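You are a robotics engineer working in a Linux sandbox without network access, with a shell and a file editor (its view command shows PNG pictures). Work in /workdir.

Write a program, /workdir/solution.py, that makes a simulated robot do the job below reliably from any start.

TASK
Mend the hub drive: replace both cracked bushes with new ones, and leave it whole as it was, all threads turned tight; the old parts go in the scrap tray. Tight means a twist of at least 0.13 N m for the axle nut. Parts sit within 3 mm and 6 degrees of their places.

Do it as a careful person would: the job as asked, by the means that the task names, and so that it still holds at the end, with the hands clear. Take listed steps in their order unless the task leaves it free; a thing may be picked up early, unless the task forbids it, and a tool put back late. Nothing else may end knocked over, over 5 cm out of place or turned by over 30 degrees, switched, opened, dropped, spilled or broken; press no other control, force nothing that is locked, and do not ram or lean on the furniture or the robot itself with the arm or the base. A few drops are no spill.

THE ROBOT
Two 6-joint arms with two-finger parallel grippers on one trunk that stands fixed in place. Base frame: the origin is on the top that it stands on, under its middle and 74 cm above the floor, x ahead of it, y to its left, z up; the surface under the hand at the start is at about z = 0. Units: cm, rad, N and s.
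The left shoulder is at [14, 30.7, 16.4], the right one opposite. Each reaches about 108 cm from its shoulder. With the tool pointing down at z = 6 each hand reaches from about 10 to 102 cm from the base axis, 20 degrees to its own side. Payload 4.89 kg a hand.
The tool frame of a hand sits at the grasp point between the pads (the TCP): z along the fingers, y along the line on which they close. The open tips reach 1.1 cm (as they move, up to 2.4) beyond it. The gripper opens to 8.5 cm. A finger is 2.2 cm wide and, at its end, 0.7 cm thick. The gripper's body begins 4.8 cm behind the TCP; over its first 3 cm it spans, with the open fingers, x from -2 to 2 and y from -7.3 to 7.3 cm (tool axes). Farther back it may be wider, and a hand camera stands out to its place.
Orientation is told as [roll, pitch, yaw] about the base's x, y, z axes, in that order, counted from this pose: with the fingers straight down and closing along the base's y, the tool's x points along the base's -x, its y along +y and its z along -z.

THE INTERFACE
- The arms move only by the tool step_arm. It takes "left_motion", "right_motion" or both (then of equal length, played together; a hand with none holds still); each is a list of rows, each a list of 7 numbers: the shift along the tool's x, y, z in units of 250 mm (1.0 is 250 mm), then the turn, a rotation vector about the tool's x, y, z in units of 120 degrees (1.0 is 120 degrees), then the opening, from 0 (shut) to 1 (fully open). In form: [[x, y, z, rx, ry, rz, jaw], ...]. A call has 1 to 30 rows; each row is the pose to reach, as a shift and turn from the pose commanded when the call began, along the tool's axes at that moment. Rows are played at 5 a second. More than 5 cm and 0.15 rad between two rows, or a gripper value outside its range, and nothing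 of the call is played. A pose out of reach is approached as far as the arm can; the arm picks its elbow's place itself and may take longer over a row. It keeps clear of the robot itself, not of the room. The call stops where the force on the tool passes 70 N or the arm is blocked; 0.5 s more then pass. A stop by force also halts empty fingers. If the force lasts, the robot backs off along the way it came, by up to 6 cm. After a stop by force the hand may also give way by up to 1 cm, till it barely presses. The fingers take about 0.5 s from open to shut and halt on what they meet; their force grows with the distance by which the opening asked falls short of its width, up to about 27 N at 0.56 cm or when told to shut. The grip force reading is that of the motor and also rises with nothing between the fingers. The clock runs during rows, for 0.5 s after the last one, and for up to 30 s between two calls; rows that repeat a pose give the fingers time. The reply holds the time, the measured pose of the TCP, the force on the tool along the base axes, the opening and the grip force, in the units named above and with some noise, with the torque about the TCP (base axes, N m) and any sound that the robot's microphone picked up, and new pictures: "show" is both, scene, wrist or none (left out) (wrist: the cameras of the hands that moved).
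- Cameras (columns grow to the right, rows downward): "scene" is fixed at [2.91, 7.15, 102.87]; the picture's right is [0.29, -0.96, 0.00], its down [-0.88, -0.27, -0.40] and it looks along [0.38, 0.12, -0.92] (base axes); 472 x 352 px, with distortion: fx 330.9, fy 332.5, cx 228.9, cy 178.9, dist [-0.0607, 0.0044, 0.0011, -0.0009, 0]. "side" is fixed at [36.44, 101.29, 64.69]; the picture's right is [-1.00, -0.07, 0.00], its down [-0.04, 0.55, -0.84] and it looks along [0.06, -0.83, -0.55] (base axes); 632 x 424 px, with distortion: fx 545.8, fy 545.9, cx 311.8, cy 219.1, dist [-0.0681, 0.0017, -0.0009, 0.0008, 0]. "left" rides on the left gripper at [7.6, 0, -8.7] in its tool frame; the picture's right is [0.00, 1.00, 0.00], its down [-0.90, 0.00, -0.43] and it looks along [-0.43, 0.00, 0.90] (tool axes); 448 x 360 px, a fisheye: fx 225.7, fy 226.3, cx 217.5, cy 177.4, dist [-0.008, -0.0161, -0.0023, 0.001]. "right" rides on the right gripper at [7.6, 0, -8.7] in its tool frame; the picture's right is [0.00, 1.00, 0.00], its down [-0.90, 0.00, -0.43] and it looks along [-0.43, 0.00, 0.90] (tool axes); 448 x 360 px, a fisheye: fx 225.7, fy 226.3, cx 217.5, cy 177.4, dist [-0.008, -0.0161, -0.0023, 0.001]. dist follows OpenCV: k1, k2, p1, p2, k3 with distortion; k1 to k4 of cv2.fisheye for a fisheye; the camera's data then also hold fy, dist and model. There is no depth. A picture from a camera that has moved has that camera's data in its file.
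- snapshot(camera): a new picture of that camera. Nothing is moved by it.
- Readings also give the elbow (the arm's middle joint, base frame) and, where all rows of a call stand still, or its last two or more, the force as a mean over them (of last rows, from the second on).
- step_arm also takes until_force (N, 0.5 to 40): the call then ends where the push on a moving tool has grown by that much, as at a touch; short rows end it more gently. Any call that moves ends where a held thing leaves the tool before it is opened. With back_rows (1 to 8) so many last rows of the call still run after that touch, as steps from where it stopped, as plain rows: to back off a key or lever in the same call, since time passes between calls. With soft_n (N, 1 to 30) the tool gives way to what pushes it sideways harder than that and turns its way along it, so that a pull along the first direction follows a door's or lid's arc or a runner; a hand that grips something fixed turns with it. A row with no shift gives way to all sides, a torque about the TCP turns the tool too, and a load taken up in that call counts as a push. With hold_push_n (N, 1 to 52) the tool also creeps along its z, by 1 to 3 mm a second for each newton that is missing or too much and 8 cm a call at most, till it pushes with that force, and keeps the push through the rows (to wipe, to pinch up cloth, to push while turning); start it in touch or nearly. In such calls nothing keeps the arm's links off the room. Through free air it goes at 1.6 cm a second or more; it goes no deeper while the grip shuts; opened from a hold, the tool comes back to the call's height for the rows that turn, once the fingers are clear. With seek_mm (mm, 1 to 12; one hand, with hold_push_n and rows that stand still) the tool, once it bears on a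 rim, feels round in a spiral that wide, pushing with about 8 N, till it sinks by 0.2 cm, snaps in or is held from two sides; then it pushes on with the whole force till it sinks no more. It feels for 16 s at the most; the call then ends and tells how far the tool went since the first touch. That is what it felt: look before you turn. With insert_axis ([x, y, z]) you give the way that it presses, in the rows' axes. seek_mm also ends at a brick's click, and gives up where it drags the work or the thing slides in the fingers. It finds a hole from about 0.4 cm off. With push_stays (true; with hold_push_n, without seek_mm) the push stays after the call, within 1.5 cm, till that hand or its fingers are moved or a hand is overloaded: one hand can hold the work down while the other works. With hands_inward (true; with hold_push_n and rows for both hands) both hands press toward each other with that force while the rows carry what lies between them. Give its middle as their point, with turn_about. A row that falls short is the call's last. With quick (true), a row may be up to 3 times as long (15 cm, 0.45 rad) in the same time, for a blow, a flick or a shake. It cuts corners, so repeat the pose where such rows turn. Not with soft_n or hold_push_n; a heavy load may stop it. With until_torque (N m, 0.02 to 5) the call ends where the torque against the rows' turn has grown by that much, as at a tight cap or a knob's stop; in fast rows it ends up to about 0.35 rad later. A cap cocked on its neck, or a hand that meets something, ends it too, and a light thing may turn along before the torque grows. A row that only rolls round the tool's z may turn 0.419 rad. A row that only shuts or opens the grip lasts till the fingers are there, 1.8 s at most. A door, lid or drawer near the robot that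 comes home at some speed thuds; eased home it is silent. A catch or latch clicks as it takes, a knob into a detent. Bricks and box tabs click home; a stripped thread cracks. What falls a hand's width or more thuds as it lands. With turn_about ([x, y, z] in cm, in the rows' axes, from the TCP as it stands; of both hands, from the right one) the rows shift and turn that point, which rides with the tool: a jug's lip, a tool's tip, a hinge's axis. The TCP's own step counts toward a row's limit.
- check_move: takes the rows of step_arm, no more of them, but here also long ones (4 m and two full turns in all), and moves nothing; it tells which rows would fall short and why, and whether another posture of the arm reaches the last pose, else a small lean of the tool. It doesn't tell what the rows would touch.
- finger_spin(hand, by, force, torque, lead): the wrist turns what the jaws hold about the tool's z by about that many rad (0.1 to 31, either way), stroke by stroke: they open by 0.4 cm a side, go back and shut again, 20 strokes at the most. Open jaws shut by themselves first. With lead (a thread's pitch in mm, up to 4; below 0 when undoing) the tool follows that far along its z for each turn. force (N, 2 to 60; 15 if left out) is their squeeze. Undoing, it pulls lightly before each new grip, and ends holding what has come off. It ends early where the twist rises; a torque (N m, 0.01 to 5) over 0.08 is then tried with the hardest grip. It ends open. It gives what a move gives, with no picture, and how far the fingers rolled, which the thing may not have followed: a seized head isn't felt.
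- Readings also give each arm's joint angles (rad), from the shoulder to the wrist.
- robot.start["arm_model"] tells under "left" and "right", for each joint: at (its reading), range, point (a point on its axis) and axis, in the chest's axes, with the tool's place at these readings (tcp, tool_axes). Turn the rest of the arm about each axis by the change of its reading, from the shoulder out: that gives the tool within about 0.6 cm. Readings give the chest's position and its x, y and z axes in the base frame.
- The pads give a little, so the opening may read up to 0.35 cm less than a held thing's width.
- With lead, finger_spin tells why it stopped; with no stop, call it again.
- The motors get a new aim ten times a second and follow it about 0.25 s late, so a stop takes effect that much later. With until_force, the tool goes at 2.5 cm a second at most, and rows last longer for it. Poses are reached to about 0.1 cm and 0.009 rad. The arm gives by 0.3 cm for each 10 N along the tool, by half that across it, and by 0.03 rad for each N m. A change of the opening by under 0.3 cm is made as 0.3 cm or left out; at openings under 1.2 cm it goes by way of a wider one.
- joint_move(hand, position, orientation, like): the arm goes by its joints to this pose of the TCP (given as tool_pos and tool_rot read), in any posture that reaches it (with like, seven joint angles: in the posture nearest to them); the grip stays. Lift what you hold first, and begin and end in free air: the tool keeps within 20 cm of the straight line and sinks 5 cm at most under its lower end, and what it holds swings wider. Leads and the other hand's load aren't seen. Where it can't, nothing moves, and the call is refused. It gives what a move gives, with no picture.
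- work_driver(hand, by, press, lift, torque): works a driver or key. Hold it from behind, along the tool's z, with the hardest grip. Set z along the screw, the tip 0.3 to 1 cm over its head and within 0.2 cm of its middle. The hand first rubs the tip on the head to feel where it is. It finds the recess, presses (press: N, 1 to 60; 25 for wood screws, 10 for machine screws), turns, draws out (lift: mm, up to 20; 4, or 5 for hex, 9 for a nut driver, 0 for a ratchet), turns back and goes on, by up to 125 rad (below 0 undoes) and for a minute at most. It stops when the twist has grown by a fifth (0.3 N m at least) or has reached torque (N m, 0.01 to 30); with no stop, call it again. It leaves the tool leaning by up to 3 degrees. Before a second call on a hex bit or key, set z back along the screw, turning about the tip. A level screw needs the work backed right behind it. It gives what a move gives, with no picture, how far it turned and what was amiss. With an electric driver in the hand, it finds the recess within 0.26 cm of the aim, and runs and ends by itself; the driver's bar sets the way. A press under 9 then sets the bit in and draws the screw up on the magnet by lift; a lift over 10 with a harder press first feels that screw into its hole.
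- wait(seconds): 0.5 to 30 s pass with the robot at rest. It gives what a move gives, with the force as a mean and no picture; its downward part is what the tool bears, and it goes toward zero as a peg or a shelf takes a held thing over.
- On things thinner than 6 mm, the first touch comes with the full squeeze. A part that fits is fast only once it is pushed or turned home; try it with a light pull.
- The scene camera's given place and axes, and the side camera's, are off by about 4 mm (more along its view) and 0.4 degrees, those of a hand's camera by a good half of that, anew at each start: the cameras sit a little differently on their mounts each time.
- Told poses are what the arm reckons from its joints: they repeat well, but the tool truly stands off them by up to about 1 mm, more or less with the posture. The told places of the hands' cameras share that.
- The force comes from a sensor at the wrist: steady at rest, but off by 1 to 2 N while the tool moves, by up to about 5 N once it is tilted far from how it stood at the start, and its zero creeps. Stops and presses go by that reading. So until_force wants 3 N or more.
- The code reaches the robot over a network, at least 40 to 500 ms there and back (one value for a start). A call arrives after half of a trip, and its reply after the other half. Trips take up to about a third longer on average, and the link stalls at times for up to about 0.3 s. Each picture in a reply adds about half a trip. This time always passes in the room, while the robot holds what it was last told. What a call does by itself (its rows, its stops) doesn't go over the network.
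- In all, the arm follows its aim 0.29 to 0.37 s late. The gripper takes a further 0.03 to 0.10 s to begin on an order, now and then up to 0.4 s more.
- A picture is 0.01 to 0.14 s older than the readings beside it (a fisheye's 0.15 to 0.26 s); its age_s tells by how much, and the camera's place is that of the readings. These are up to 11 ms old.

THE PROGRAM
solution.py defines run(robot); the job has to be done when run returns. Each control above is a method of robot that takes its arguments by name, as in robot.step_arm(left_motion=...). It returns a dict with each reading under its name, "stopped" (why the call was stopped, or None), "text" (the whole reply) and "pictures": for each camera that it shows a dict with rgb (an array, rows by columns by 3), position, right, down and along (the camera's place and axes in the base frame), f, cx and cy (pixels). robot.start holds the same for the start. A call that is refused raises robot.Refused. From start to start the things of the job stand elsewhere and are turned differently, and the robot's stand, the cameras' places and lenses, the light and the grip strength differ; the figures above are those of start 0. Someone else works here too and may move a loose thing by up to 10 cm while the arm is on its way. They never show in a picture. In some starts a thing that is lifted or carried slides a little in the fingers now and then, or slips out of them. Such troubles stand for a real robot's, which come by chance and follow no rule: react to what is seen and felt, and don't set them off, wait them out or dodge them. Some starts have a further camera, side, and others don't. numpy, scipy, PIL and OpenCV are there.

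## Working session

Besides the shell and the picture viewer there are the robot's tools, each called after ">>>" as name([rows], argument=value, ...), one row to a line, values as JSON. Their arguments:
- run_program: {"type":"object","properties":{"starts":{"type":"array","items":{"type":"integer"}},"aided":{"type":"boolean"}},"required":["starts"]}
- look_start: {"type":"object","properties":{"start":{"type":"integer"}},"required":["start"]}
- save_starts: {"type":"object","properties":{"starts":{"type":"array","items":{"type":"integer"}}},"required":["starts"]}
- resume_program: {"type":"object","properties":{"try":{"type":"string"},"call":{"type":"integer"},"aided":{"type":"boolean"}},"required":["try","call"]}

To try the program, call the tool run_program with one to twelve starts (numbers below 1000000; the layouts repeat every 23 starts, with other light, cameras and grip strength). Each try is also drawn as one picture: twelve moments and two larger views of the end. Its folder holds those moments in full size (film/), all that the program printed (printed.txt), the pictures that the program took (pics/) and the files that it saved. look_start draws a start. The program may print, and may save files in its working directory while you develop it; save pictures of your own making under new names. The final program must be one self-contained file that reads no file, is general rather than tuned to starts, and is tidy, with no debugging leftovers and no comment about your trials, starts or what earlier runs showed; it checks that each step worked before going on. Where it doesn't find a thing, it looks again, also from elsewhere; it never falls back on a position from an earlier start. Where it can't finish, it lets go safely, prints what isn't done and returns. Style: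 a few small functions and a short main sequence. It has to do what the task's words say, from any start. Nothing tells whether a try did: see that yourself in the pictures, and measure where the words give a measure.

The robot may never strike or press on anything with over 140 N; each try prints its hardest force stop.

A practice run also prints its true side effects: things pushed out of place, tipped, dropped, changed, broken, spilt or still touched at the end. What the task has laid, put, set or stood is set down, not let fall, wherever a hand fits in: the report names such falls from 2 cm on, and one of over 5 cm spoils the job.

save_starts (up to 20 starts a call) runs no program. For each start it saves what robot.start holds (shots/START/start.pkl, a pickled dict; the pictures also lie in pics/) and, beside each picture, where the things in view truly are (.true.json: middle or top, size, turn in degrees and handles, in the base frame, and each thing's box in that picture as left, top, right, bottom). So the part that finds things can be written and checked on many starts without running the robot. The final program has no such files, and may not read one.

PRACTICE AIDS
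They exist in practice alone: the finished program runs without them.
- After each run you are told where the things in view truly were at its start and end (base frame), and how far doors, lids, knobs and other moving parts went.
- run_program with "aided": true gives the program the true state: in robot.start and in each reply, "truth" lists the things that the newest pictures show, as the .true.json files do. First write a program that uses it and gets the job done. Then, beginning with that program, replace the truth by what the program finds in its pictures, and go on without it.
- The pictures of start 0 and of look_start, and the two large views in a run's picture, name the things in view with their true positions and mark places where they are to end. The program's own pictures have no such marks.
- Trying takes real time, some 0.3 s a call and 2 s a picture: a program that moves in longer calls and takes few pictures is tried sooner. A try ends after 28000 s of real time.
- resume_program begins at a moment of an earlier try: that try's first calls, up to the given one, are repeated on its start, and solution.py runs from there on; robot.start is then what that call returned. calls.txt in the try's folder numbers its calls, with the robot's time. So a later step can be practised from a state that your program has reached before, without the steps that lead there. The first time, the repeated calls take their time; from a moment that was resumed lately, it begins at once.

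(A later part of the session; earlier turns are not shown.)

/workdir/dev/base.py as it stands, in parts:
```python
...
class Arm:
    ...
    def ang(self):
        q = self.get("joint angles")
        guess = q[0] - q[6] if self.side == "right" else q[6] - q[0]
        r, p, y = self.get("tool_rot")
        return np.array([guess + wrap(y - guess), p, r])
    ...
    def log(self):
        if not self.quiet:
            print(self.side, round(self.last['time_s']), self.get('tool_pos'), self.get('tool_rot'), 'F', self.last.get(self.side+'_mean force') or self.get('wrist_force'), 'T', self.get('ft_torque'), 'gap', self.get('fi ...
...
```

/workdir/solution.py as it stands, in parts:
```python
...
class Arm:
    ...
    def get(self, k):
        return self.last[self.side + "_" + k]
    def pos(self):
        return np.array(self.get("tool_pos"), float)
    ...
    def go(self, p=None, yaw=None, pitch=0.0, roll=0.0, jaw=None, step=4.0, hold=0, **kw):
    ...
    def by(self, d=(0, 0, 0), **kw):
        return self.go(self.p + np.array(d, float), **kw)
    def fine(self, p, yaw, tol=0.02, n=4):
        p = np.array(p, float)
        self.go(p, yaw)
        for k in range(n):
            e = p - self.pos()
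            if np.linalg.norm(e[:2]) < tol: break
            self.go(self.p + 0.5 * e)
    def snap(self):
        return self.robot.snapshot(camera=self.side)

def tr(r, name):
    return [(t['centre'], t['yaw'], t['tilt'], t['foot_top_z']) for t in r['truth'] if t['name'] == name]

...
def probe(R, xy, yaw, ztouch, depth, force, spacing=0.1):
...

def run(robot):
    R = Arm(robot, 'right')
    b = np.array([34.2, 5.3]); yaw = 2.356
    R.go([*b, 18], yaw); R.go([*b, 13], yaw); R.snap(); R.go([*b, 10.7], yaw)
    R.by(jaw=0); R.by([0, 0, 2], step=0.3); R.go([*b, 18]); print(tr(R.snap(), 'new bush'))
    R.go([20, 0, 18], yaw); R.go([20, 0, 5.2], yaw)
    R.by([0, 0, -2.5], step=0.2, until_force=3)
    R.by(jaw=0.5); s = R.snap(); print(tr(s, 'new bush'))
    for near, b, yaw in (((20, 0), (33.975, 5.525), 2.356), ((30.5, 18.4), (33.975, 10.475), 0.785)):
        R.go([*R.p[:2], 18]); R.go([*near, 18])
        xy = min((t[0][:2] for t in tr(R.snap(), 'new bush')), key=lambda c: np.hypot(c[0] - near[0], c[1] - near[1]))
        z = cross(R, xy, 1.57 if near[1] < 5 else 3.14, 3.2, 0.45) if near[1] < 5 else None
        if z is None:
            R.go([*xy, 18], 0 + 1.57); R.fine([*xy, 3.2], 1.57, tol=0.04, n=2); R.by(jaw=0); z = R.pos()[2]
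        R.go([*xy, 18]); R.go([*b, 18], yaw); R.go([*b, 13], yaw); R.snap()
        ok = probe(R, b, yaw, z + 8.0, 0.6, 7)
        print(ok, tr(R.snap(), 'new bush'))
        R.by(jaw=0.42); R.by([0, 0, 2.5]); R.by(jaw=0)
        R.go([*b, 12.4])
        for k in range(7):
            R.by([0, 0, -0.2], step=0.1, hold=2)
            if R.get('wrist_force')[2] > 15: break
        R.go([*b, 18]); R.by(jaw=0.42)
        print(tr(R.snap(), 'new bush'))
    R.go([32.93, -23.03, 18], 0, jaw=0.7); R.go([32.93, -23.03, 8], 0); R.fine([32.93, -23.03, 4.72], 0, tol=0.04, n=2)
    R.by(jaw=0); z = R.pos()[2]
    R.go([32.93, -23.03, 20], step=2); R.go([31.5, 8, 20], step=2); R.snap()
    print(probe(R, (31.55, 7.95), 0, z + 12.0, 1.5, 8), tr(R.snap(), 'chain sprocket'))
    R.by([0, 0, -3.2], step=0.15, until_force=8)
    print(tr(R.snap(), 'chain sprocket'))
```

>>> resume_program(try="012_start0", call=171, aided=true)

```text
start 0: the program ran to its end; ended at 596 s after 91 calls; force stops 0; side effects: rh sprocket is still touched; picture: runs/014_start0/film.png
truly, at the start (base frame, cm): new bush middle [30.5, 18.4, 1.2], turned -96.0 degrees; new bush middle [18.3, 2.8, 1.2], turned -157.0 degrees; chain sprocket middle [31.5, 8.0, 9.5], turned -90.0 degrees; axle spacer middle [31.5, 8.0, 11.9], turned -90.0 degrees; axle nut middle [31.5, 8.0, 13.2], turned -90.0 degrees; scrap top [30.7, 29.4, 0.4], turned -103.0 degrees; leaflet middle [58.8, 9.2, 13.3], turned -87.0 degrees
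truly, at the end (base frame, cm): new bush middle [34.1, 10.6, 7.9], turned -141.0 degrees; new bush middle [34.0, 5.5, 7.9], turned -73.0 degrees; new bush middle [29.0, 10.5, 7.9], turned -90.0 degrees; new bush middle [29.0, 5.5, 7.9], turned -90.0 degrees; chain sprocket middle [31.5, 8.0, 10.5], turned -90.0 degrees; axle spacer middle [28.0, -12.1, 0.7], turned -90.0 degrees; axle nut middle [36.0, -12.0, 0.7], turned -90.0 degrees; cracked bush middle [30.8, 26.4, 1.6], turned -135.0 degrees; cracked bush middle [31.5, 32.1, 1.6], turned -45.0 degrees; scrap top [30.7, 29.4, 0.4], turned -103.0 degrees; scrap tray middle [30.7, 29.4, 1.8], turned -103.0 degrees; leaflet middle [58.8, 9.2, 13.3], turned -87.0 degrees
0.0, 0.787] F [-0.06, 0.45, 1.98] T [-0.1, 0.01, 0.04] gap 0.0 16.8  
right 560 [33.99, 10.49, 12.17] [-0.002, 0.0, 0.787] F [0.22, 0.17, 3.09] T [-0.04, 0.03, 0.04] gap 0.0 16.6  
right 562 [34.03, 10.52, 11.98] [-0.002, 0.0, 0.787] F [-0.17, -0.11, 4.04] T [-0.08, 0.05, 0.03] gap 0.0 16.9  
right 564 [34.03, 10.54, 11.81] [-0.002, 0.0, 0.787] F [0.06, 0.05, 4.61] T [-0.05, 0.04, 0.03] gap 0.0 16.9  
right 565 [34.05, 10.58, 11.63] [-0.002, 0.0, 0.787] F [-0.08, -0.58, 4.91] T [-0.03, 0.07, 0.03] gap 0.0 17.4  
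right 567 [34.04, 10.56, 11.44] [-0.002, 0.0, 0.787] F [-0.36, -0.62, 6.18] T [-0.04, 0.07, 0.02] gap 0.0 16.7  
right 568 [34.04, 10.56, 11.41] [-0.002, 0.0, 0.787] F [-1.02, -1.5, 10.04] T [-0.1, 0.08, 0.04] gap 0.0 16.8  
right 569 [33.99, 10.55, 18.04] [-0.002, 0.0, 0.787] F [-0.9, -0.2, -0.3] T [0.03, -0.12, 0.0] gap 0.0 20.4  
right 571 [34.0, 10.56, 18.05] [-0.002, 0.0, 0.787] F [-0.59, -0.08, -0.39] T [0.01, -0.05, 0.0] gap 3.6 0.0  
[([34.1, 10.6, 7.9], -141.0, 0, [6.7, 9.1]), ([34.0, 5.5, 7.9], -73.0, 0, [6.7, 9.1]), ([29.0, 10.5, 7.9], -90.0, 0, [6.7, 9.1]), ([29.0, 5.5, 7.9], -90.0, 0, [6.7, 9.1])]
right 574 [33.04, -22.96, 18.06] [0.002, -0.002, 0.007] F [0.8, -0.1, 0.2] T [-0.01, 0.13, 0.01] gap 6.0 0.1  
right 575 [33.07, -22.97, 8.08] [-0.002, -0.001, 0.007] F [1.0, 0.5, 0.5] T [-0.07, 0.14, 0.03] gap 6.0 0.1  
right 576 [33.1, -22.96, 4.83] [-0.002, -0.003, 0.007] F [0.9, 0.0, 0.5] T [-0.01, 0.13, 0.04] gap 6.0 0.0  
right 577 [33.0, -22.99, 4.69] [-0.002, -0.003, 0.007] F [0.9, 0.0, 0.6] T [-0.01, 0.13, 0.03] gap 6.0 0.2  
right 578 [33.0, -22.99, 4.69] [-0.002, -0.003, 0.007] F [0.9, -0.3, 0.3] T [0.04, 0.12, 0.03] gap 6.0 0.0  
right 580 [32.98, -23.08, 4.76] [-0.002, -0.003, 0.007] F [0.46, -0.82, 0.69] T [-0.07, 0.15, 0.04] gap 4.2 27.2  
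right 582 [33.03, -22.97, 20.09] [-0.002, -0.003, 0.007] F [0.0, 0.8, -5.0] T [-0.11, 0.01, 0.01] gap 4.2 26.6  
right 586 [31.45, 8.05, 19.98] [-0.002, -0.003, 0.007] F [0.2, 0.1, -4.4] T [-0.02, 0.04, 0.01] gap 4.2 26.9  
probe [0 0] right 592 [31.59, 7.96, 15.26] [-0.002, -0.003, 0.007] F [0.3, 0.2, -4.6] T [-0.03, 0.05, 0.03] gap 4.2 27.0  
True [([31.5, 8.0, 12.3], -90.0, 0, [10.5, 14.1])]
right 596 [31.52, 8.0, 13.45] [-0.002, -0.003, 0.007] F [0.3, 0.4, -3.2] T [0.03, 0.1, 0.01] gap 4.2 26.8 stopped in row 16 (right hand): the force on the tool changed by as much as was asked; the commanded pose now lies on the row's line, as far along as  
[([31.5, 8.0, 10.5], -90.0, 3, [8.3, 12.7])]
```

```bash
cd /workdir; sed 's/stopped in row/ST/; s/(right hand): the force on the tool changed.*//; s/^right //' runs/014_start0/printed.txt | cut -c1-230; tail -2 runs/014_start0/calls.txt
```

```text
474 [34.21, 5.33, 18.01] [0.0, 0.004, 2.36] F [0.4, 0.8, 0.0] T [-0.12, 0.09, 0.01] gap 3.55 0.0  
476 [34.21, 5.36, 13.02] [0.002, 0.005, 2.358] F [0.9, 0.5, -0.2] T [-0.08, 0.14, 0.03] gap 3.55 0.0  
477 [34.19, 5.35, 10.76] [0.002, 0.005, 2.358] F [0.9, -0.5, 0.2] T [0.07, 0.13, 0.03] gap 3.55 0.1  
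478 [34.16, 5.33, 10.76] [0.002, 0.005, 2.358] F [-0.42, -0.94, 1.56] T [0.03, 0.12, 0.02] gap 2.15 26.7  
480 [34.26, 5.37, 12.72] [0.0, 0.005, 2.358] F [0.5, 0.9, 0.3] T [-0.14, 0.09, 0.0] gap 2.15 26.7  
481 [34.26, 5.36, 18.03] [0.002, 0.005, 2.358] F [1.0, 0.6, -0.1] T [-0.08, 0.15, 0.0] gap 2.15 26.7  
[([30.5, 18.4, 1.2], -96.0, 0, [0.0, 2.4]), ([34.3, 5.3, 16.0], -119.0, 22, [14.3, 17.7]), ([29.0, 10.5, 7.9], -90.0, 0, [6.7, 9.1]), ([29.0, 5.5, 7.9], -90.0, 0, [6.7, 9.1])]
483 [20.04, -0.01, 18.03] [0.0, 0.005, 2.358] F [0.8, -0.2, -0.1] T [0.04, 0.14, 0.01] gap 2.15 26.5  
485 [20.05, -0.02, 5.21] [0.0, 0.005, 2.358] F [0.4, -0.2, 0.0] T [0.03, 0.08, 0.02] gap 2.15 27.2  
487 [20.07, -0.02, 3.58] [0.0, 0.005, 2.358] F [0.4, 0.2, 0.7] T [-0.01, 0.06, 0.03] gap 2.15 26.6 ST 11 
488 [20.07, -0.02, 3.58] [0.0, 0.005, 2.358] F [0.43, 0.16, 0.14] T [-0.01, 0.08, 0.02] gap 4.28 0.1  
[([30.5, 18.4, 1.2], -96.0, 0, [0.0, 2.4]), ([19.8, 0.3, 1.2], -118.0, 0, [0.0, 2.4]), ([29.0, 10.5, 7.9], -90.0, 0, [6.7, 9.1]), ([29.0, 5.5, 7.9], -90.0, 0, [6.7, 9.1])]
490 [20.1, 0.01, 18.05] [-0.002, 0.005, 2.358] F [-0.3, 0.2, -0.1] T [-0.05, -0.02, 0.0] gap 4.28 0.2  
491 [20.1, 0.02, 18.02] [0.0, 0.005, 2.358] F [-0.19, 0.18, 0.03] T [-0.04, 0.0, 0.0] gap 4.28 0.0  
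496 [19.91, 0.26, 7.23] [0.002, 0.0, 0.005] F [1.2, -0.1, 0.8] T [0.0, 0.18, 0.03] gap 3.8 0.1  
497 [19.89, 0.25, 3.22] [0.0, 0.0, 0.007] F [0.6, -0.1, 0.6] T [0.0, 0.11, 0.02] gap 3.8 0.1  
498 [19.89, 0.25, 3.22] [0.002, 0.0, 0.007] F [0.9, 0.1, 0.8] T [-0.03, 0.15, 0.02] gap 3.8 0.1  
499 [19.79, 0.31, 3.15] [0.002, 0.0, 0.007] F [1.0, 0.2, 0.2] T [-0.03, 0.14, 0.02] gap 3.8 0.1  
500 [19.82, 0.31, 3.18] [-0.003, -0.002, 0.007] F [0.55, -0.24, 0.36] T [0.05, 0.09, 0.03] gap 2.25 26.5  
501 [19.82, 0.31, 3.17] [-0.003, -0.002, 0.007] F [0.49, -0.24, 0.15] T [0.03, 0.08, 0.02] gap 3.85 0.1  
504 [19.9, 0.25, 3.17] [-0.002, -0.001, 1.572] F [0.1, -0.1, 0.7] T [0.01, 0.03, 0.0] gap 3.85 0.2  
505 [19.89, 0.26, 3.16] [-0.002, -0.002, 1.574] F [0.1, -0.1, 0.8] T [0.0, 0.03, 0.01] gap 3.85 0.1  
506 [19.8, 0.31, 3.25] [-0.002, -0.002, 1.574] F [0.1, 0.2, -0.5] T [-0.03, 0.03, 0.01] gap 3.85 0.1  
507 [19.8, 0.3, 3.25] [-0.002, -0.002, 1.574] F [-0.17, 0.22, -0.13] T [-0.07, 0.0, 0.01] gap 2.25 26.4  
509 [19.82, 0.21, 18.06] [-0.002, -0.002, 1.574] F [0.5, 0.4, -0.6] T [-0.05, 0.09, -0.01] gap 2.25 26.4  
511 [34.04, 5.6, 18.03] [-0.002, 0.004, 2.358] F [0.2, 0.2, -0.4] T [-0.05, 0.05, 0.01] gap 2.25 26.8  
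512 [34.01, 5.61, 13.06] [0.0, 0.002, 2.36] F [0.8, 0.0, 0.1] T [-0.02, 0.13, 0.03] gap 2.25 27.2  
probe [0 0] right 518 [33.98, 5.53, 10.64] [0.0, 0.002, 2.36] F [0.5, -0.2, 1.7] T [0.04, 0.06, 0.02] gap 2.25 26.8  
True [([30.5, 18.4, 1.2], -96.0, 0, [0.0, 2.4]), ([34.0, 5.5, 8.6], -73.0, 0, [7.4, 9.8]), ([29.0, 10.5, 7.9], -90.0, 0, [6.7, 9.1]), ([29.0, 5.5, 7.9], -90.0, 0, [6.7, 9.1])]
519 [33.98, 5.53, 10.63] [0.0, 0.002, 2.36] F [0.36, -0.17, 1.16] T [0.04, 0.08, 0.02] gap 3.52 0.0  
520 [33.93, 5.48, 13.18] [0.0, 0.002, 2.36] F [0.5, 0.3, -0.3] T [-0.05, 0.09, -0.01] gap 3.52 0.1  
521 [33.94, 5.48, 13.18] [0.0, 0.002, 2.36] F [0.34, 0.24, -0.1] T [-0.03, 0.08, -0.01] gap 0.0 19.7  
522 [34.05, 5.53, 12.42] [0.0, 0.002, 2.36] F [0.0, 0.1, 0.9] T [-0.02, 0.02, 0.02] gap 0.0 19.6  
524 [34.02, 5.6, 12.24] [0.0, 0.002, 2.36] F [-0.41, -0.03, 0.59] T [0.01, -0.03, 0.02] gap 0.0 20.2  
525 [34.04, 5.61, 12.05] [0.0, 0.002, 2.36] F [-0.18, 0.63, 2.18] T [-0.09, -0.02, 0.02] gap 0.0 16.8  
527 [34.04, 5.6, 11.88] [0.0, 0.002, 2.36] F [-0.2, 0.7, 1.56] T [-0.12, -0.02, 0.02] gap 0.0 16.9  
528 [34.04, 5.62, 11.69] [0.0, 0.002, 2.36] F [-0.11, 0.73, 2.07] T [-0.12, -0.02, 0.01] gap 0.0 16.8  
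530 [34.03, 5.59, 11.48] [0.0, 0.002, 2.36] F [0.16, 0.39, 2.45] T [-0.06, 0.04, 0.02] gap 0.0 17.4  
532 [34.03, 5.58, 11.43] [0.0, 0.002, 2.36] F [0.07, -0.49, 6.19] T [-0.04, 0.06, 0.0] gap 0.0 16.7  
533 [34.05, 5.61, 11.37] [0.0, 0.002, 2.36] F [-0.39, -1.43, 10.69] T [-0.06, 0.13, 0.0] gap 0.0 17.2  
534 [34.03, 5.6, 18.07] [0.0, 0.002, 2.36] F [0.6, -0.1, 0.0] T [0.01, 0.09, 0.01] gap 0.0 19.6  
536 [34.03, 5.6, 18.08] [0.0, 0.002, 2.36] F [0.8, 0.0, -0.26] T [0.0, 0.12, 0.01] gap 3.6 0.0  
[([30.5, 18.4, 1.2], -96.0, 0, [0.0, 2.4]), ([34.0, 5.5, 7.9], -73.0, 0, [6.7, 9.1]), ([29.0, 10.5, 7.9], -90.0, 0, [6.7, 9.1]), ([29.0, 5.5, 7.9], -90.0, 0, [6.7, 9.1])]
537 [34.03, 5.6, 18.07] [0.0, 0.002, 2.36] F [0.79, 0.0, -0.26] T [-0.01, 0.14, 0.02] gap 3.6 0.2  
538 [30.42, 18.43, 17.97] [0.002, 0.005, 2.359] F [0.1, 0.1, -0.1] T [0.0, 0.02, 0.02] gap 3.6 0.1  
541 [30.49, 18.44, 17.99] [0.0, 0.001, 1.571] F [0.3, 0.7, 0.5] T [-0.1, 0.04, 0.01] gap 3.6 0.1  
542 [30.5, 18.44, 3.23] [0.0, 0.001, 1.573] F [0.1, 0.3, 0.8] T [-0.04, 0.02, 0.03] gap 3.6 0.0  
543 [30.53, 18.41, 3.2] [0.0, 0.001, 1.573] F [0.2, 0.2, 0.5] T [-0.03, 0.04, 0.04] gap 3.6 0.1  
544 [30.53, 18.41, 3.22] [0.0, 0.001, 1.573] F [0.15, 0.11, 0.82] T [-0.05, 0.01, 0.04] gap 2.2 26.9  
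546 [30.49, 18.4, 17.99] [0.0, 0.003, 1.573] F [0.3, -0.3, 0.2] T [0.04, 0.06, 0.0] gap 2.2 26.5  
548 [33.96, 10.54, 18.02] [-0.002, 0.002, 0.787] F [-0.7, -0.2, 0.1] T [0.01, -0.09, 0.03] gap 2.2 27.3  
549 [33.97, 10.58, 13.04] [-0.002, 0.002, 0.787] F [-0.1, -0.1, 0.5] T [0.02, -0.01, 0.03] gap 2.2 26.7  
probe [0 0] right 553 [34.01, 10.5, 10.76] [-0.002, 0.002, 0.787] F [0.0, -0.1, 1.7] T [0.01, 0.02, 0.03] gap 2.2 26.5  
True [([34.0, 10.5, 8.7], -141.0, 0, [7.5, 9.9]), ([34.0, 5.5, 7.9], -73.0, 0, [6.7, 9.1]), ([29.0, 10.5, 7.9], -90.0, 0, [6.7, 9.1]), ([29.0, 5.5, 7.9], -90.0, 0, [6.7, 9.1])]
554 [34.0, 10.48, 10.66] [-0.002, 0.002, 0.787] F [-0.24, -0.06, 0.4] T [0.01, -0.02, 0.02] gap 3.6 0.0  
555 [34.0, 10.49, 13.17] [-0.002, 0.0, 0.787] F [-0.2, 0.3, -1.0] T [-0.05, -0.02, 0.02] gap 3.65 0.0  
556 [34.01, 10.48, 13.18] [-0.002, 0.0, 0.787] F [-0.04, 0.3, -0.98] T [-0.07, 0.01, 0.01] gap 0.0 20.7  
557 [34.02, 10.49, 12.43] [-0.002, 0.002, 0.787] F [0.1, 0.3, 0.4] T [-0.05, 0.03, 0.03] gap 0.0 20.1  
559 [34.01, 10.48, 12.28] [-0.002, 0.0, 0.787] F [-0.06, 0.45, 1.98] T [-0.1, 0.01, 0.04] gap 0.0 16.8  
560 [33.99, 10.49, 12.17] [-0.002, 0.0, 0.787] F [0.22, 0.17, 3.09] T [-0.04, 0.03, 0.04] gap 0.0 16.6  
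562 [34.03, 10.52, 11.98] [-0.002, 0.0, 0.787] F [-0.17, -0.11, 4.04] T [-0.08, 0.05, 0.03] gap 0.0 16.9  
564 [34.03, 10.54, 11.81] [-0.002, 0.0, 0.787] F [0.06, 0.05, 4.61] T [-0.05, 0.04, 0.03] gap 0.0 16.9  
565 [34.05, 10.58, 11.63] [-0.002, 0.0, 0.787] F [-0.08, -0.58, 4.91] T [-0.03, 0.07, 0.03] gap 0.0 17.4  
567 [34.04, 10.56, 11.44] [-0.002, 0.0, 0.787] F [-0.36, -0.62, 6.18] T [-0.04, 0.07, 0.02] gap 0.0 16.7  
568 [34.04, 10.56, 11.41] [-0.002, 0.0, 0.787] F [-1.02, -1.5, 10.04] T [-0.1, 0.08, 0.04] gap 0.0 16.8  
569 [33.99, 10.55, 18.04] [-0.002, 0.0, 0.787] F [-0.9, -0.2, -0.3] T [0.03, -0.12, 0.0] gap 0.0 20.4  
571 [34.0, 10.56, 18.05] [-0.002, 0.0, 0.787] F [-0.59, -0.08, -0.39] T [0.01, -0.05, 0.0] gap 3.6 0.0  
[([34.1, 10.6, 7.9], -141.0, 0, [6.7, 9.1]), ([34.0, 5.5, 7.9], -73.0, 0, [6.7, 9.1]), ([29.0, 10.5, 7.9], -90.0, 0, [6.7, 9.1]), ([29.0, 5.5, 7.9], -90.0, 0, [6.7, 9.1])]
574 [33.04, -22.96, 18.06] [0.002, -0.002, 0.007] F [0.8, -0.1, 0.2] T [-0.01, 0.13, 0.01] gap 6.0 0.1  
575 [33.07, -22.97, 8.08] [-0.002, -0.001, 0.007] F [1.0, 0.5, 0.5] T [-0.07, 0.14, 0.03] gap 6.0 0.1  
576 [33.1, -22.96, 4.83] [-0.002, -0.003, 0.007] F [0.9, 0.0, 0.5] T [-0.01, 0.13, 0.04] gap 6.0 0.0  
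577 [33.0, -22.99, 4.69] [-0.002, -0.003, 0.007] F [0.9, 0.0, 0.6] T [-0.01, 0.13, 0.03] gap 6.0 0.2  
578 [33.0, -22.99, 4.69] [-0.002, -0.003, 0.007] F [0.9, -0.3, 0.3] T [0.04, 0.12, 0.03] gap 6.0 0.0  
580 [32.98, -23.08, 4.76] [-0.002, -0.003, 0.007] F [0.46, -0.82, 0.69] T [-0.07, 0.15, 0.04] gap 4.2 27.2  
582 [33.03, -22.97, 20.09] [-0.002, -0.003, 0.007] F [0.0, 0.8, -5.0] T [-0.11, 0.01, 0.01] gap 4.2 26.6  
586 [31.45, 8.05, 19.98] [-0.002, -0.003, 0.007] F [0.2, 0.1, -4.4] T [-0.02, 0.04, 0.01] gap 4.2 26.9  
probe [0 0] right 592 [31.59, 7.96, 15.26] [-0.002, -0.003, 0.007] F [0.3, 0.2, -4.6] T [-0.03, 0.05, 0.03] gap 4.2 27.0  
True [([31.5, 8.0, 12.3], -90.0, 0, [10.5, 14.1])]
596 [31.52, 8.0, 13.45] [-0.002, -0.003, 0.007] F [0.3, 0.4, -3.2] T [0.03, 0.1, 0.01] gap 4.2 26.8 ST 16 
[([31.5, 8.0, 10.5], -90.0, 3, [8.3, 12.7])]
261 595.6 s step_arm
262 595.8 s snapshot
```

```bash
cd /workdir; cp solution.py dev/exp14.py; python3 - <<'EOF'
s=open('/workdir/dev/exp14.py').read()
s=s[:s.index('def run(robot)')]
s+='''
def run(robot):
    R = Arm(robot, 'right')
    R.snap()
    for k in range(8):
        R.by([0, 0, -0.15], step=0.1, hold=2)
        print(tr(R.snap(), 'chain sprocket'))
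        if R.get('wrist_force')[2] > 15: break
    R.by(jaw=0.7); s = R.snap(); print(tr(s, 'chain sprocket'), tr(s, 'new bush'))
    R.go([31.5, 8, 18], 0); R.snap()
    R.go([28, -12.1, 18], 0, jaw=0.45); R.go([28, -12.1, 5], 0); R.fine([28.02, -12.07, 2.6], 0, tol=0.04, n=2)
    R.by(jaw=0); z = R.pos()[2]
    R.go([28, -12.1, 19]); R.go([31.5, 8, 19]); R.snap()
    print(probe(R, (31.53, 8), 0, z + 13.8, 0.8, 4), tr(R.snap(), 'axle spacer'))
    R.by([0, 0, -2.2], step=0.15, until_force=5)
    R.by(jaw=0.45); print(tr(R.snap(), 'axle spacer'))
    R.go([31.5, 8, 19]); R.go([36, -12, 19]); R.go([36, -12, 5]); R.fine([36.04, -12.04, 2.55], 0, tol=0.04, n=2)
    R.by(jaw=0); z = R.pos()[2]
    R.go([36, -12, 19]); R.go([31.5, 8, 19]); R.snap()
    R.fine([31.53, 8, z + 14.0], 0, tol=0.04, n=2)
    R.by([0, 0, -1.2], step=0.1, until_force=4); print(tr(R.snap(), 'axle nut'))
'''
open('/workdir/solution.py','w').write(s)
EOF
cat > dev/pr.sh <<'EOF'
#!/bin/bash
sed 's/stopped in row/ST/; s/(right hand): the force on the tool changed.*//; s/^right //' "$1"/printed.txt | cut -c1-${2:-200}
EOF
chmod +x dev/pr.sh
```

```text
(no output)
```

>>> resume_program(try="014_start0", call=261, aided=true)

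```text
start 0: the program ran to its end; ended at 651 s after 49 calls; force stops 0; side effects: rh nut is still touched; picture: runs/015_start0/film.png
truly, at the start (base frame, cm): new bush middle [30.5, 18.4, 1.2], turned -96.0 degrees; new bush middle [18.3, 2.8, 1.2], turned -157.0 degrees; chain sprocket middle [31.5, 8.0, 9.5], turned -90.0 degrees; axle spacer middle [31.5, 8.0, 11.9], turned -90.0 degrees; axle nut middle [31.5, 8.0, 13.2], turned -90.0 degrees; scrap top [30.7, 29.4, 0.4], turned -103.0 degrees; leaflet middle [58.8, 9.2, 13.3], turned -87.0 degrees
truly, at the end (base frame, cm): new bush middle [34.1, 10.6, 7.9], turned -141.0 degrees; new bush middle [34.1, 5.5, 8.0], turned -73.0 degrees; new bush middle [29.0, 10.5, 7.9], turned -90.0 degrees; chain sprocket middle [31.5, 8.0, 9.5], turned -90.0 degrees; axle spacer middle [31.4, 8.0, 11.9], turned -90.0 degrees; axle nut middle [31.5, 8.0, 13.9], turned -90.0 degrees; cracked bush middle [30.8, 26.4, 1.6], turned -135.0 degrees; cracked bush middle [31.5, 32.1, 1.6], turned -45.0 degrees; scrap top [30.7, 29.4, 0.4], turned -103.0 degrees; scrap tray middle [30.7, 29.4, 1.8], turned -103.0 degrees; leaflet middle [58.8, 9.2, 13.3], turned -87.0 degrees
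, -12.07, 5.05] [-0.001, -0.003, -0.002] F [0.8, 0.2, -0.2] T [-0.03, 0.12, 0.02] gap 3.88 0.1  
right 618 [27.98, -12.03, 2.62] [-0.001, -0.003, -0.002] F [0.0, 0.9, 0.5] T [-0.13, 0.01, 0.03] gap 3.88 0.1  
right 619 [27.97, -12.03, 2.62] [-0.001, -0.003, -0.002] F [-0.1, 0.9, 0.7] T [-0.13, -0.01, 0.02] gap 3.88 0.0  
right 620 [28.05, -12.1, 2.62] [-0.001, -0.003, -0.002] F [0.3, 0.3, 0.4] T [-0.04, 0.03, 0.02] gap 3.88 0.0  
right 621 [28.05, -12.1, 2.62] [-0.001, -0.003, -0.002] F [0.18, 0.43, 0.73] T [-0.06, 0.04, 0.02] gap 2.4 26.8  
right 623 [28.0, -12.11, 19.0] [0.0, 0.0, -0.002] F [0.3, 0.1, -0.7] T [-0.03, 0.06, 0.01] gap 2.4 26.3  
right 625 [31.52, 8.02, 19.02] [0.0, 0.0, 0.0] F [0.5, -0.8, -0.2] T [0.11, 0.06, 0.02] gap 2.4 27.5  
probe [0 0] right 631 [31.53, 7.98, 15.59] [0.0, 0.0, -0.002] F [-0.5, 0.3, -0.8] T [-0.05, -0.06, 0.02] gap 2.4 26.6  
True [([31.4, 8.0, 13.6], -90.0, 0, [13.0, 14.3])]
right 635 [31.5, 8.0, 13.85] [0.0, 0.0, -0.002] F [0.4, 0.7, 0.6] T [-0.08, 0.06, 0.03] gap 2.4 26.8 stopped in row 15 (right hand): the force on the tool changed by as much as was asked; the commanded pose now lies on the row's line, as far along as  
right 636 [31.5, 8.0, 13.84] [0.0, 0.0, -0.002] F [0.52, 0.42, 0.44] T [-0.05, 0.09, 0.02] gap 3.8 0.0  
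[([31.4, 8.0, 11.9], -90.0, 0, [11.3, 12.6])]
right 637 [31.5, 8.0, 19.06] [0.0, 0.0, -0.002] F [0.7, -0.8, -0.4] T [0.1, 0.11, 0.01] gap 3.8 0.0  
right 639 [35.97, -12.02, 19.0] [0.003, 0.0, -0.002] F [0.5, 0.2, 0.0] T [-0.03, 0.09, 0.02] gap 3.8 0.1  
right 641 [35.95, -11.98, 4.98] [-0.002, 0.002, -0.001] F [1.1, 0.3, 0.3] T [-0.04, 0.16, 0.03] gap 3.8 0.1  
right 642 [36.02, -12.05, 2.56] [-0.002, 0.0, -0.001] F [0.6, 0.1, 0.3] T [-0.01, 0.09, 0.03] gap 3.8 0.1  
right 643 [36.01, -12.04, 2.55] [0.0, 0.0, -0.001] F [0.15, -0.09, 0.3] T [0.02, 0.03, 0.02] gap 1.88 26.8  
right 645 [36.01, -12.05, 19.02] [0.0, 0.0, -0.001] F [0.5, -0.1, -1.1] T [0.01, 0.08, 0.02] gap 1.88 26.7  
right 647 [31.53, 8.05, 19.01] [0.0, 0.0, -0.001] F [0.2, -0.2, -0.2] T [0.02, 0.03, 0.02] gap 1.88 26.9  
right 648 [31.53, 8.01, 16.57] [-0.002, 0.0, -0.001] F [0.0, 0.4, -0.2] T [-0.06, 0.01, 0.03] gap 1.88 27.0  
right 650 [31.5, 8.0, 15.86] [-0.002, 0.002, -0.001] F [0.0, 0.6, -0.1] T [-0.12, 0.11, 0.03] gap 1.88 26.9 stopped in row 9 (right hand): the force on the tool changed by as much as was asked; the commanded pose now lies on the row's line, as far along as t 
[([31.5, 8.0, 13.9], -90.0, 0, [13.3, 14.6])]
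```

```bash
cd /workdir; dev/pr.sh runs/015_start0 260; tail -2 runs/015_start0/calls.txt
```

```text
597 [31.55, 7.99, 13.46] [-0.002, -0.003, 0.007] F [0.05, -0.28, -0.46] T [0.0, 0.05, 0.06] gap 4.2 26.4  
[([31.5, 8.0, 10.5], -90.0, 3, [8.3, 12.7])]
599 [31.54, 7.99, 13.21] [-0.002, -0.003, 0.009] F [0.36, 0.81, -4.15] T [-0.12, 0.0, 0.04] gap 4.2 26.7  
[([31.5, 8.0, 10.2], -90.0, 3, [8.0, 12.4])]
601 [31.55, 8.0, 13.11] [-0.002, -0.003, 0.007] F [-0.18, 0.88, -3.31] T [-0.13, 0.0, 0.03] gap 4.2 27.1  
[([31.5, 8.0, 10.1], -90.0, 3, [7.9, 12.3])]
603 [31.54, 8.01, 12.94] [-0.002, -0.003, 0.007] F [-0.11, 0.86, -3.77] T [-0.09, 0.03, 0.07] gap 4.2 26.5  
[([31.5, 8.0, 10.0], -90.0, 3, [7.8, 12.2])]
604 [31.53, 8.0, 12.8] [-0.002, -0.003, 0.007] F [0.23, 0.65, -3.59] T [-0.1, 0.06, 0.04] gap 4.2 26.3  
[([31.5, 8.0, 9.8], -90.0, 3, [7.7, 12.0])]
606 [31.55, 8.01, 12.57] [-0.002, -0.003, 0.007] F [0.18, 0.41, -3.13] T [-0.09, 0.02, 0.03] gap 4.2 26.9  
[([31.5, 8.0, 9.6], -90.0, 3, [7.4, 11.8])]
608 [31.54, 8.0, 12.49] [-0.002, -0.003, 0.007] F [-0.12, 0.44, -2.27] T [-0.08, 0.0, 0.04] gap 4.2 26.6  
[([31.5, 8.0, 9.5], -90.0, 3, [7.4, 11.7])]
610 [31.54, 8.0, 12.48] [-0.002, -0.002, 0.009] F [-0.22, 0.14, 0.59] T [-0.1, 0.03, 0.05] gap 4.2 26.7  
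[([31.5, 8.0, 9.5], -90.0, 3, [7.4, 11.7])]
612 [31.54, 8.0, 12.49] [-0.002, -0.003, 0.007] F [-0.18, 0.46, 0.29] T [-0.08, -0.02, 0.04] gap 5.95 0.1  
[([31.5, 8.0, 9.5], -90.0, 0, [7.7, 11.3])] [([34.1, 10.6, 7.9], -141.0, 1, [6.7, 9.1]), ([34.1, 5.5, 8.0], -73.0, 3, [6.7, 9.3]), ([29.0, 10.5, 7.9], -90.0, 1, [6.7, 9.1]), ([29.0, 5.5, 7.9], -90.0, 1, [6.7, 9.1])]
613 [31.55, 8.0, 18.01] [-0.002, -0.003, -0.002] F [0.8, 0.4, 0.3] T [-0.07, 0.12, 0.01] gap 5.95 0.1  
616 [27.99, -12.06, 18.03] [0.002, -0.003, -0.002] F [0.2, 0.4, 0.2] T [-0.06, 0.06, 0.01] gap 3.88 0.0  
617 [27.94, -12.07, 5.05] [-0.001, -0.003, -0.002] F [0.8, 0.2, -0.2] T [-0.03, 0.12, 0.02] gap 3.88 0.1  
618 [27.98, -12.03, 2.62] [-0.001, -0.003, -0.002] F [0.0, 0.9, 0.5] T [-0.13, 0.01, 0.03] gap 3.88 0.1  
619 [27.97, -12.03, 2.62] [-0.001, -0.003, -0.002] F [-0.1, 0.9, 0.7] T [-0.13, -0.01, 0.02] gap 3.88 0.0  
620 [28.05, -12.1, 2.62] [-0.001, -0.003, -0.002] F [0.3, 0.3, 0.4] T [-0.04, 0.03, 0.02] gap 3.88 0.0  
621 [28.05, -12.1, 2.62] [-0.001, -0.003, -0.002] F [0.18, 0.43, 0.73] T [-0.06, 0.04, 0.02] gap 2.4 26.8  
623 [28.0, -12.11, 19.0] [0.0, 0.0, -0.002] F [0.3, 0.1, -0.7] T [-0.03, 0.06, 0.01] gap 2.4 26.3  
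625 [31.52, 8.02, 19.02] [0.0, 0.0, 0.0] F [0.5, -0.8, -0.2] T [0.11, 0.06, 0.02] gap 2.4 27.5  
probe [0 0] right 631 [31.53, 7.98, 15.59] [0.0, 0.0, -0.002] F [-0.5, 0.3, -0.8] T [-0.05, -0.06, 0.02] gap 2.4 26.6  
True [([31.4, 8.0, 13.6], -90.0, 0, [13.0, 14.3])]
635 [31.5, 8.0, 13.85] [0.0, 0.0, -0.002] F [0.4, 0.7, 0.6] T [-0.08, 0.06, 0.03] gap 2.4 26.8 ST 15 
636 [31.5, 8.0, 13.84] [0.0, 0.0, -0.002] F [0.52, 0.42, 0.44] T [-0.05, 0.09, 0.02] gap 3.8 0.0  
[([31.4, 8.0, 11.9], -90.0, 0, [11.3, 12.6])]
637 [31.5, 8.0, 19.06] [0.0, 0.0, -0.002] F [0.7, -0.8, -0.4] T [0.1, 0.11, 0.01] gap 3.8 0.0  
639 [35.97, -12.02, 19.0] [0.003, 0.0, -0.002] F [0.5, 0.2, 0.0] T [-0.03, 0.09, 0.02] gap 3.8 0.1  
641 [35.95, -11.98, 4.98] [-0.002, 0.002, -0.001] F [1.1, 0.3, 0.3] T [-0.04, 0.16, 0.03] gap 3.8 0.1  
642 [36.02, -12.05, 2.56] [-0.002, 0.0, -0.001] F [0.6, 0.1, 0.3] T [-0.01, 0.09, 0.03] gap 3.8 0.1  
643 [36.01, -12.04, 2.55] [0.0, 0.0, -0.001] F [0.15, -0.09, 0.3] T [0.02, 0.03, 0.02] gap 1.88 26.8  
645 [36.01, -12.05, 19.02] [0.0, 0.0, -0.001] F [0.5, -0.1, -1.1] T [0.01, 0.08, 0.02] gap 1.88 26.7  
647 [31.53, 8.05, 19.01] [0.0, 0.0, -0.001] F [0.2, -0.2, -0.2] T [0.02, 0.03, 0.02] gap 1.88 26.9  
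648 [31.53, 8.01, 16.57] [-0.002, 0.0, -0.001] F [0.0, 0.4, -0.2] T [-0.06, 0.01, 0.03] gap 1.88 27.0  
650 [31.5, 8.0, 15.86] [-0.002, 0.002, -0.001] F [0.0, 0.6, -0.1] T [-0.12, 0.11, 0.03] gap 1.88 26.9 ST 9 
[([31.5, 8.0, 13.9], -90.0, 0, [13.3, 14.6])]
309 650.4 s step_arm
310 650.5 s snapshot
```

```bash
cd /workdir; cat dev/base.py > solution.py; cat >> solution.py <<'EOF'

def roll(R, turn, step=0.41, dz=0.0, hold=0, **kw):
    n = math.ceil(abs(turn) / step)
    rows = [[0, 0, -dz * k / n / 25, 0, 0, -turn * k / n / math.radians(120), R.jaw] for k in range(1, n + 1)]
    rows += [rows[-1]] * hold
    R.last = R.robot.step_arm(right_motion=[[float(v) for v in r] for r in rows], **kw)
    R.p = R.p + [0, 0, dz]; R.a = R.a + [turn, 0, 0]
    if R.last['stopped']: R.a[0] = R.ang()[0]
    R.log()

def run(robot):
    R = Arm(robot, 'right')
    R.by([0, 0, -0.1])
    roll(R, -1.6, until_torque=0.1)
    print(tr(R.snap(), 'axle nut'))
    for k in range(8):
        R.by(jaw=0.34)
        try:
            roll(R, 5.236, dz=-0.1)
        except robot.Refused as e:
            print(e); R.by([0, 0, -0.1]); roll(R, 5.236)
        R.by(jaw=0)
        roll(R, -5.236, step=0.41 if k < 5 else 0.18, until_torque=0.08)
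        stop = R.last['stopped']
        print(tr(R.snap(), 'axle nut'))
        if stop: break
    print(R.last['text'])
    for k in range(12):
        roll(R, -0.03, hold=2)
        if abs(R.get('ft_torque')[2]) > 0.4: break
    print(tr(R.snap(), 'axle nut'))
EOF
```

```text
(no output)
```

>>> resume_program(try="015_start0", call=309, aided=true)

```text
start 0: the program ran to its end; ended at 746 s after 51 calls; force stops 0; side effects: rh nut is still touched; picture: runs/016_start0/film.png
truly, at the start (base frame, cm): new bush middle [30.5, 18.4, 1.2], turned -96.0 degrees; new bush middle [18.3, 2.8, 1.2], turned -157.0 degrees; chain sprocket middle [31.5, 8.0, 9.5], turned -90.0 degrees; axle spacer middle [31.5, 8.0, 11.9], turned -90.0 degrees; axle nut middle [31.5, 8.0, 13.2], turned -90.0 degrees; scrap top [30.7, 29.4, 0.4], turned -103.0 degrees; leaflet middle [58.8, 9.2, 13.3], turned -87.0 degrees
truly, at the end (base frame, cm): new bush middle [34.1, 10.6, 7.9], turned -141.0 degrees; new bush middle [29.0, 10.5, 7.9], turned -90.0 degrees; new bush middle [29.0, 5.5, 7.9], turned -90.0 degrees; chain sprocket middle [31.5, 8.0, 9.5], turned -90.0 degrees; axle spacer middle [31.4, 8.0, 11.9], turned -92.0 degrees; axle nut middle [31.5, 8.0, 13.2], turned -103.0 degrees; cracked bush middle [30.8, 26.4, 1.6], turned -135.0 degrees; cracked bush middle [31.5, 32.1, 1.6], turned -45.0 degrees; scrap top [30.7, 29.4, 0.4], turned -103.0 degrees; scrap tray middle [30.7, 29.4, 1.8], turned -103.0 degrees; leaflet middle [58.8, 9.2, 13.3], turned -87.0 degrees
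, -0.972] F [0.8, -0.3, 0.2] T [0.02, 0.19, -0.08] gap 1.88 27.1 stopped in row 28 (right hand): the torque grew by the amount asked; the commanded pose is now the measured one 
[([31.5, 8.0, 13.2], -86.0, 0, [12.6, 13.9])]
time_s: 729.3
left_tool_pos: [51.77, 57.99, 33.89]
left_tool_rot: [0.0, 0.0, 0.0]
left_wrist_force: [0.0, -0.3, 1.0]
left_ft_torque: [0.07, 0.02, 0.01]
left_finger_gap: 8.53
left_grip_force: 0.0
left_joint angles: [-0.616, -0.061, 0.0, 1.651, 1.59, 1.571, -0.616]
left_elbow: [4.3, 39.89, 58.81]
right_tool_pos: [31.49, 8.03, 15.02]
right_tool_rot: [-0.003, 0.002, -0.972]
right_wrist_force: [0.8, -0.3, 0.2]
right_ft_torque: [0.02, 0.19, -0.08]
right_finger_gap: 1.88
right_grip_force: 27.1
right_joint angles: [0.857, 0.237, 0.0, 1.824, 2.058, 1.567, 1.831]
right_elbow: [12.0, -34.0, 57.71]
right joints allow a turn about the tool's z of: [1.222, -4.887]
chest position: [-0.0, 0.0, 16.38]
chest axes: [[1.0, 0.0, 0.0], [0.0, 1.0, 0.0], [0.0, 0.0, 1.0]]
stopped in row 28 (right hand): the torque grew by the amount asked; the commanded pose is now the measured one
right 731 [31.49, 8.02, 15.02] [-0.004, 0.001, -0.991] F [0.77, -0.62, 0.33] T [0.03, 0.1, 0.13] gap 1.88 26.5  
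right 732 [31.49, 8.02, 15.02] [-0.003, 0.004, -1.023] F [0.68, -0.61, -0.31] T [0.12, 0.08, 0.15] gap 1.88 26.5  
right 734 [31.49, 8.02, 15.01] [-0.004, 0.004, -1.049] F [1.33, 0.18, 0.49] T [-0.08, 0.19, 0.16] gap 1.88 27.2  
right 735 [31.49, 8.02, 15.01] [-0.004, 0.004, -1.082] F [1.15, -0.29, 0.65] T [0.03, 0.14, 0.21] gap 1.88 27.1  
right 736 [31.49, 8.02, 15.01] [-0.003, 0.003, -1.114] F [1.05, -0.57, 0.23] T [0.14, 0.07, 0.21] gap 1.88 26.9  
right 738 [31.49, 8.02, 15.01] [-0.003, 0.003, -1.142] F [0.66, -0.06, 0.05] T [0.0, 0.0, 0.3] gap 1.93 26.7  
right 739 [31.49, 8.02, 15.01] [-0.004, 0.003, -1.169] F [0.99, -0.26, -0.01] T [-0.03, 0.06, 0.29] gap 1.93 27.3  
right 740 [31.49, 8.02, 15.01] [-0.003, 0.003, -1.199] F [1.22, -0.46, 0.15] T [0.06, 0.02, 0.32] gap 1.93 26.5  
right 742 [31.49, 8.02, 15.01] [-0.003, 0.003, -1.229] F [0.97, 0.27, 0.07] T [-0.15, -0.02, 0.29] gap 1.93 26.7  
right 743 [31.49, 8.03, 15.01] [-0.004, 0.003, -1.257] F [0.75, -0.06, 0.67] T [0.04, 0.29, 0.24] gap 1.93 27.0  
right 745 [31.5, 8.03, 15.01] [-0.005, 0.0, -1.288] F [1.04, 0.34, 0.68] T [0.03, 0.35, 0.27] gap 1.93 26.6  
right 746 [31.5, 8.03, 15.01] [-0.005, 0.0, -1.314] F [1.1, -0.22, 0.36] T [0.03, 0.1, 0.43] gap 1.93 26.9  
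[([31.5, 8.0, 13.2], -103.0, 0, [12.5, 13.8])]
```

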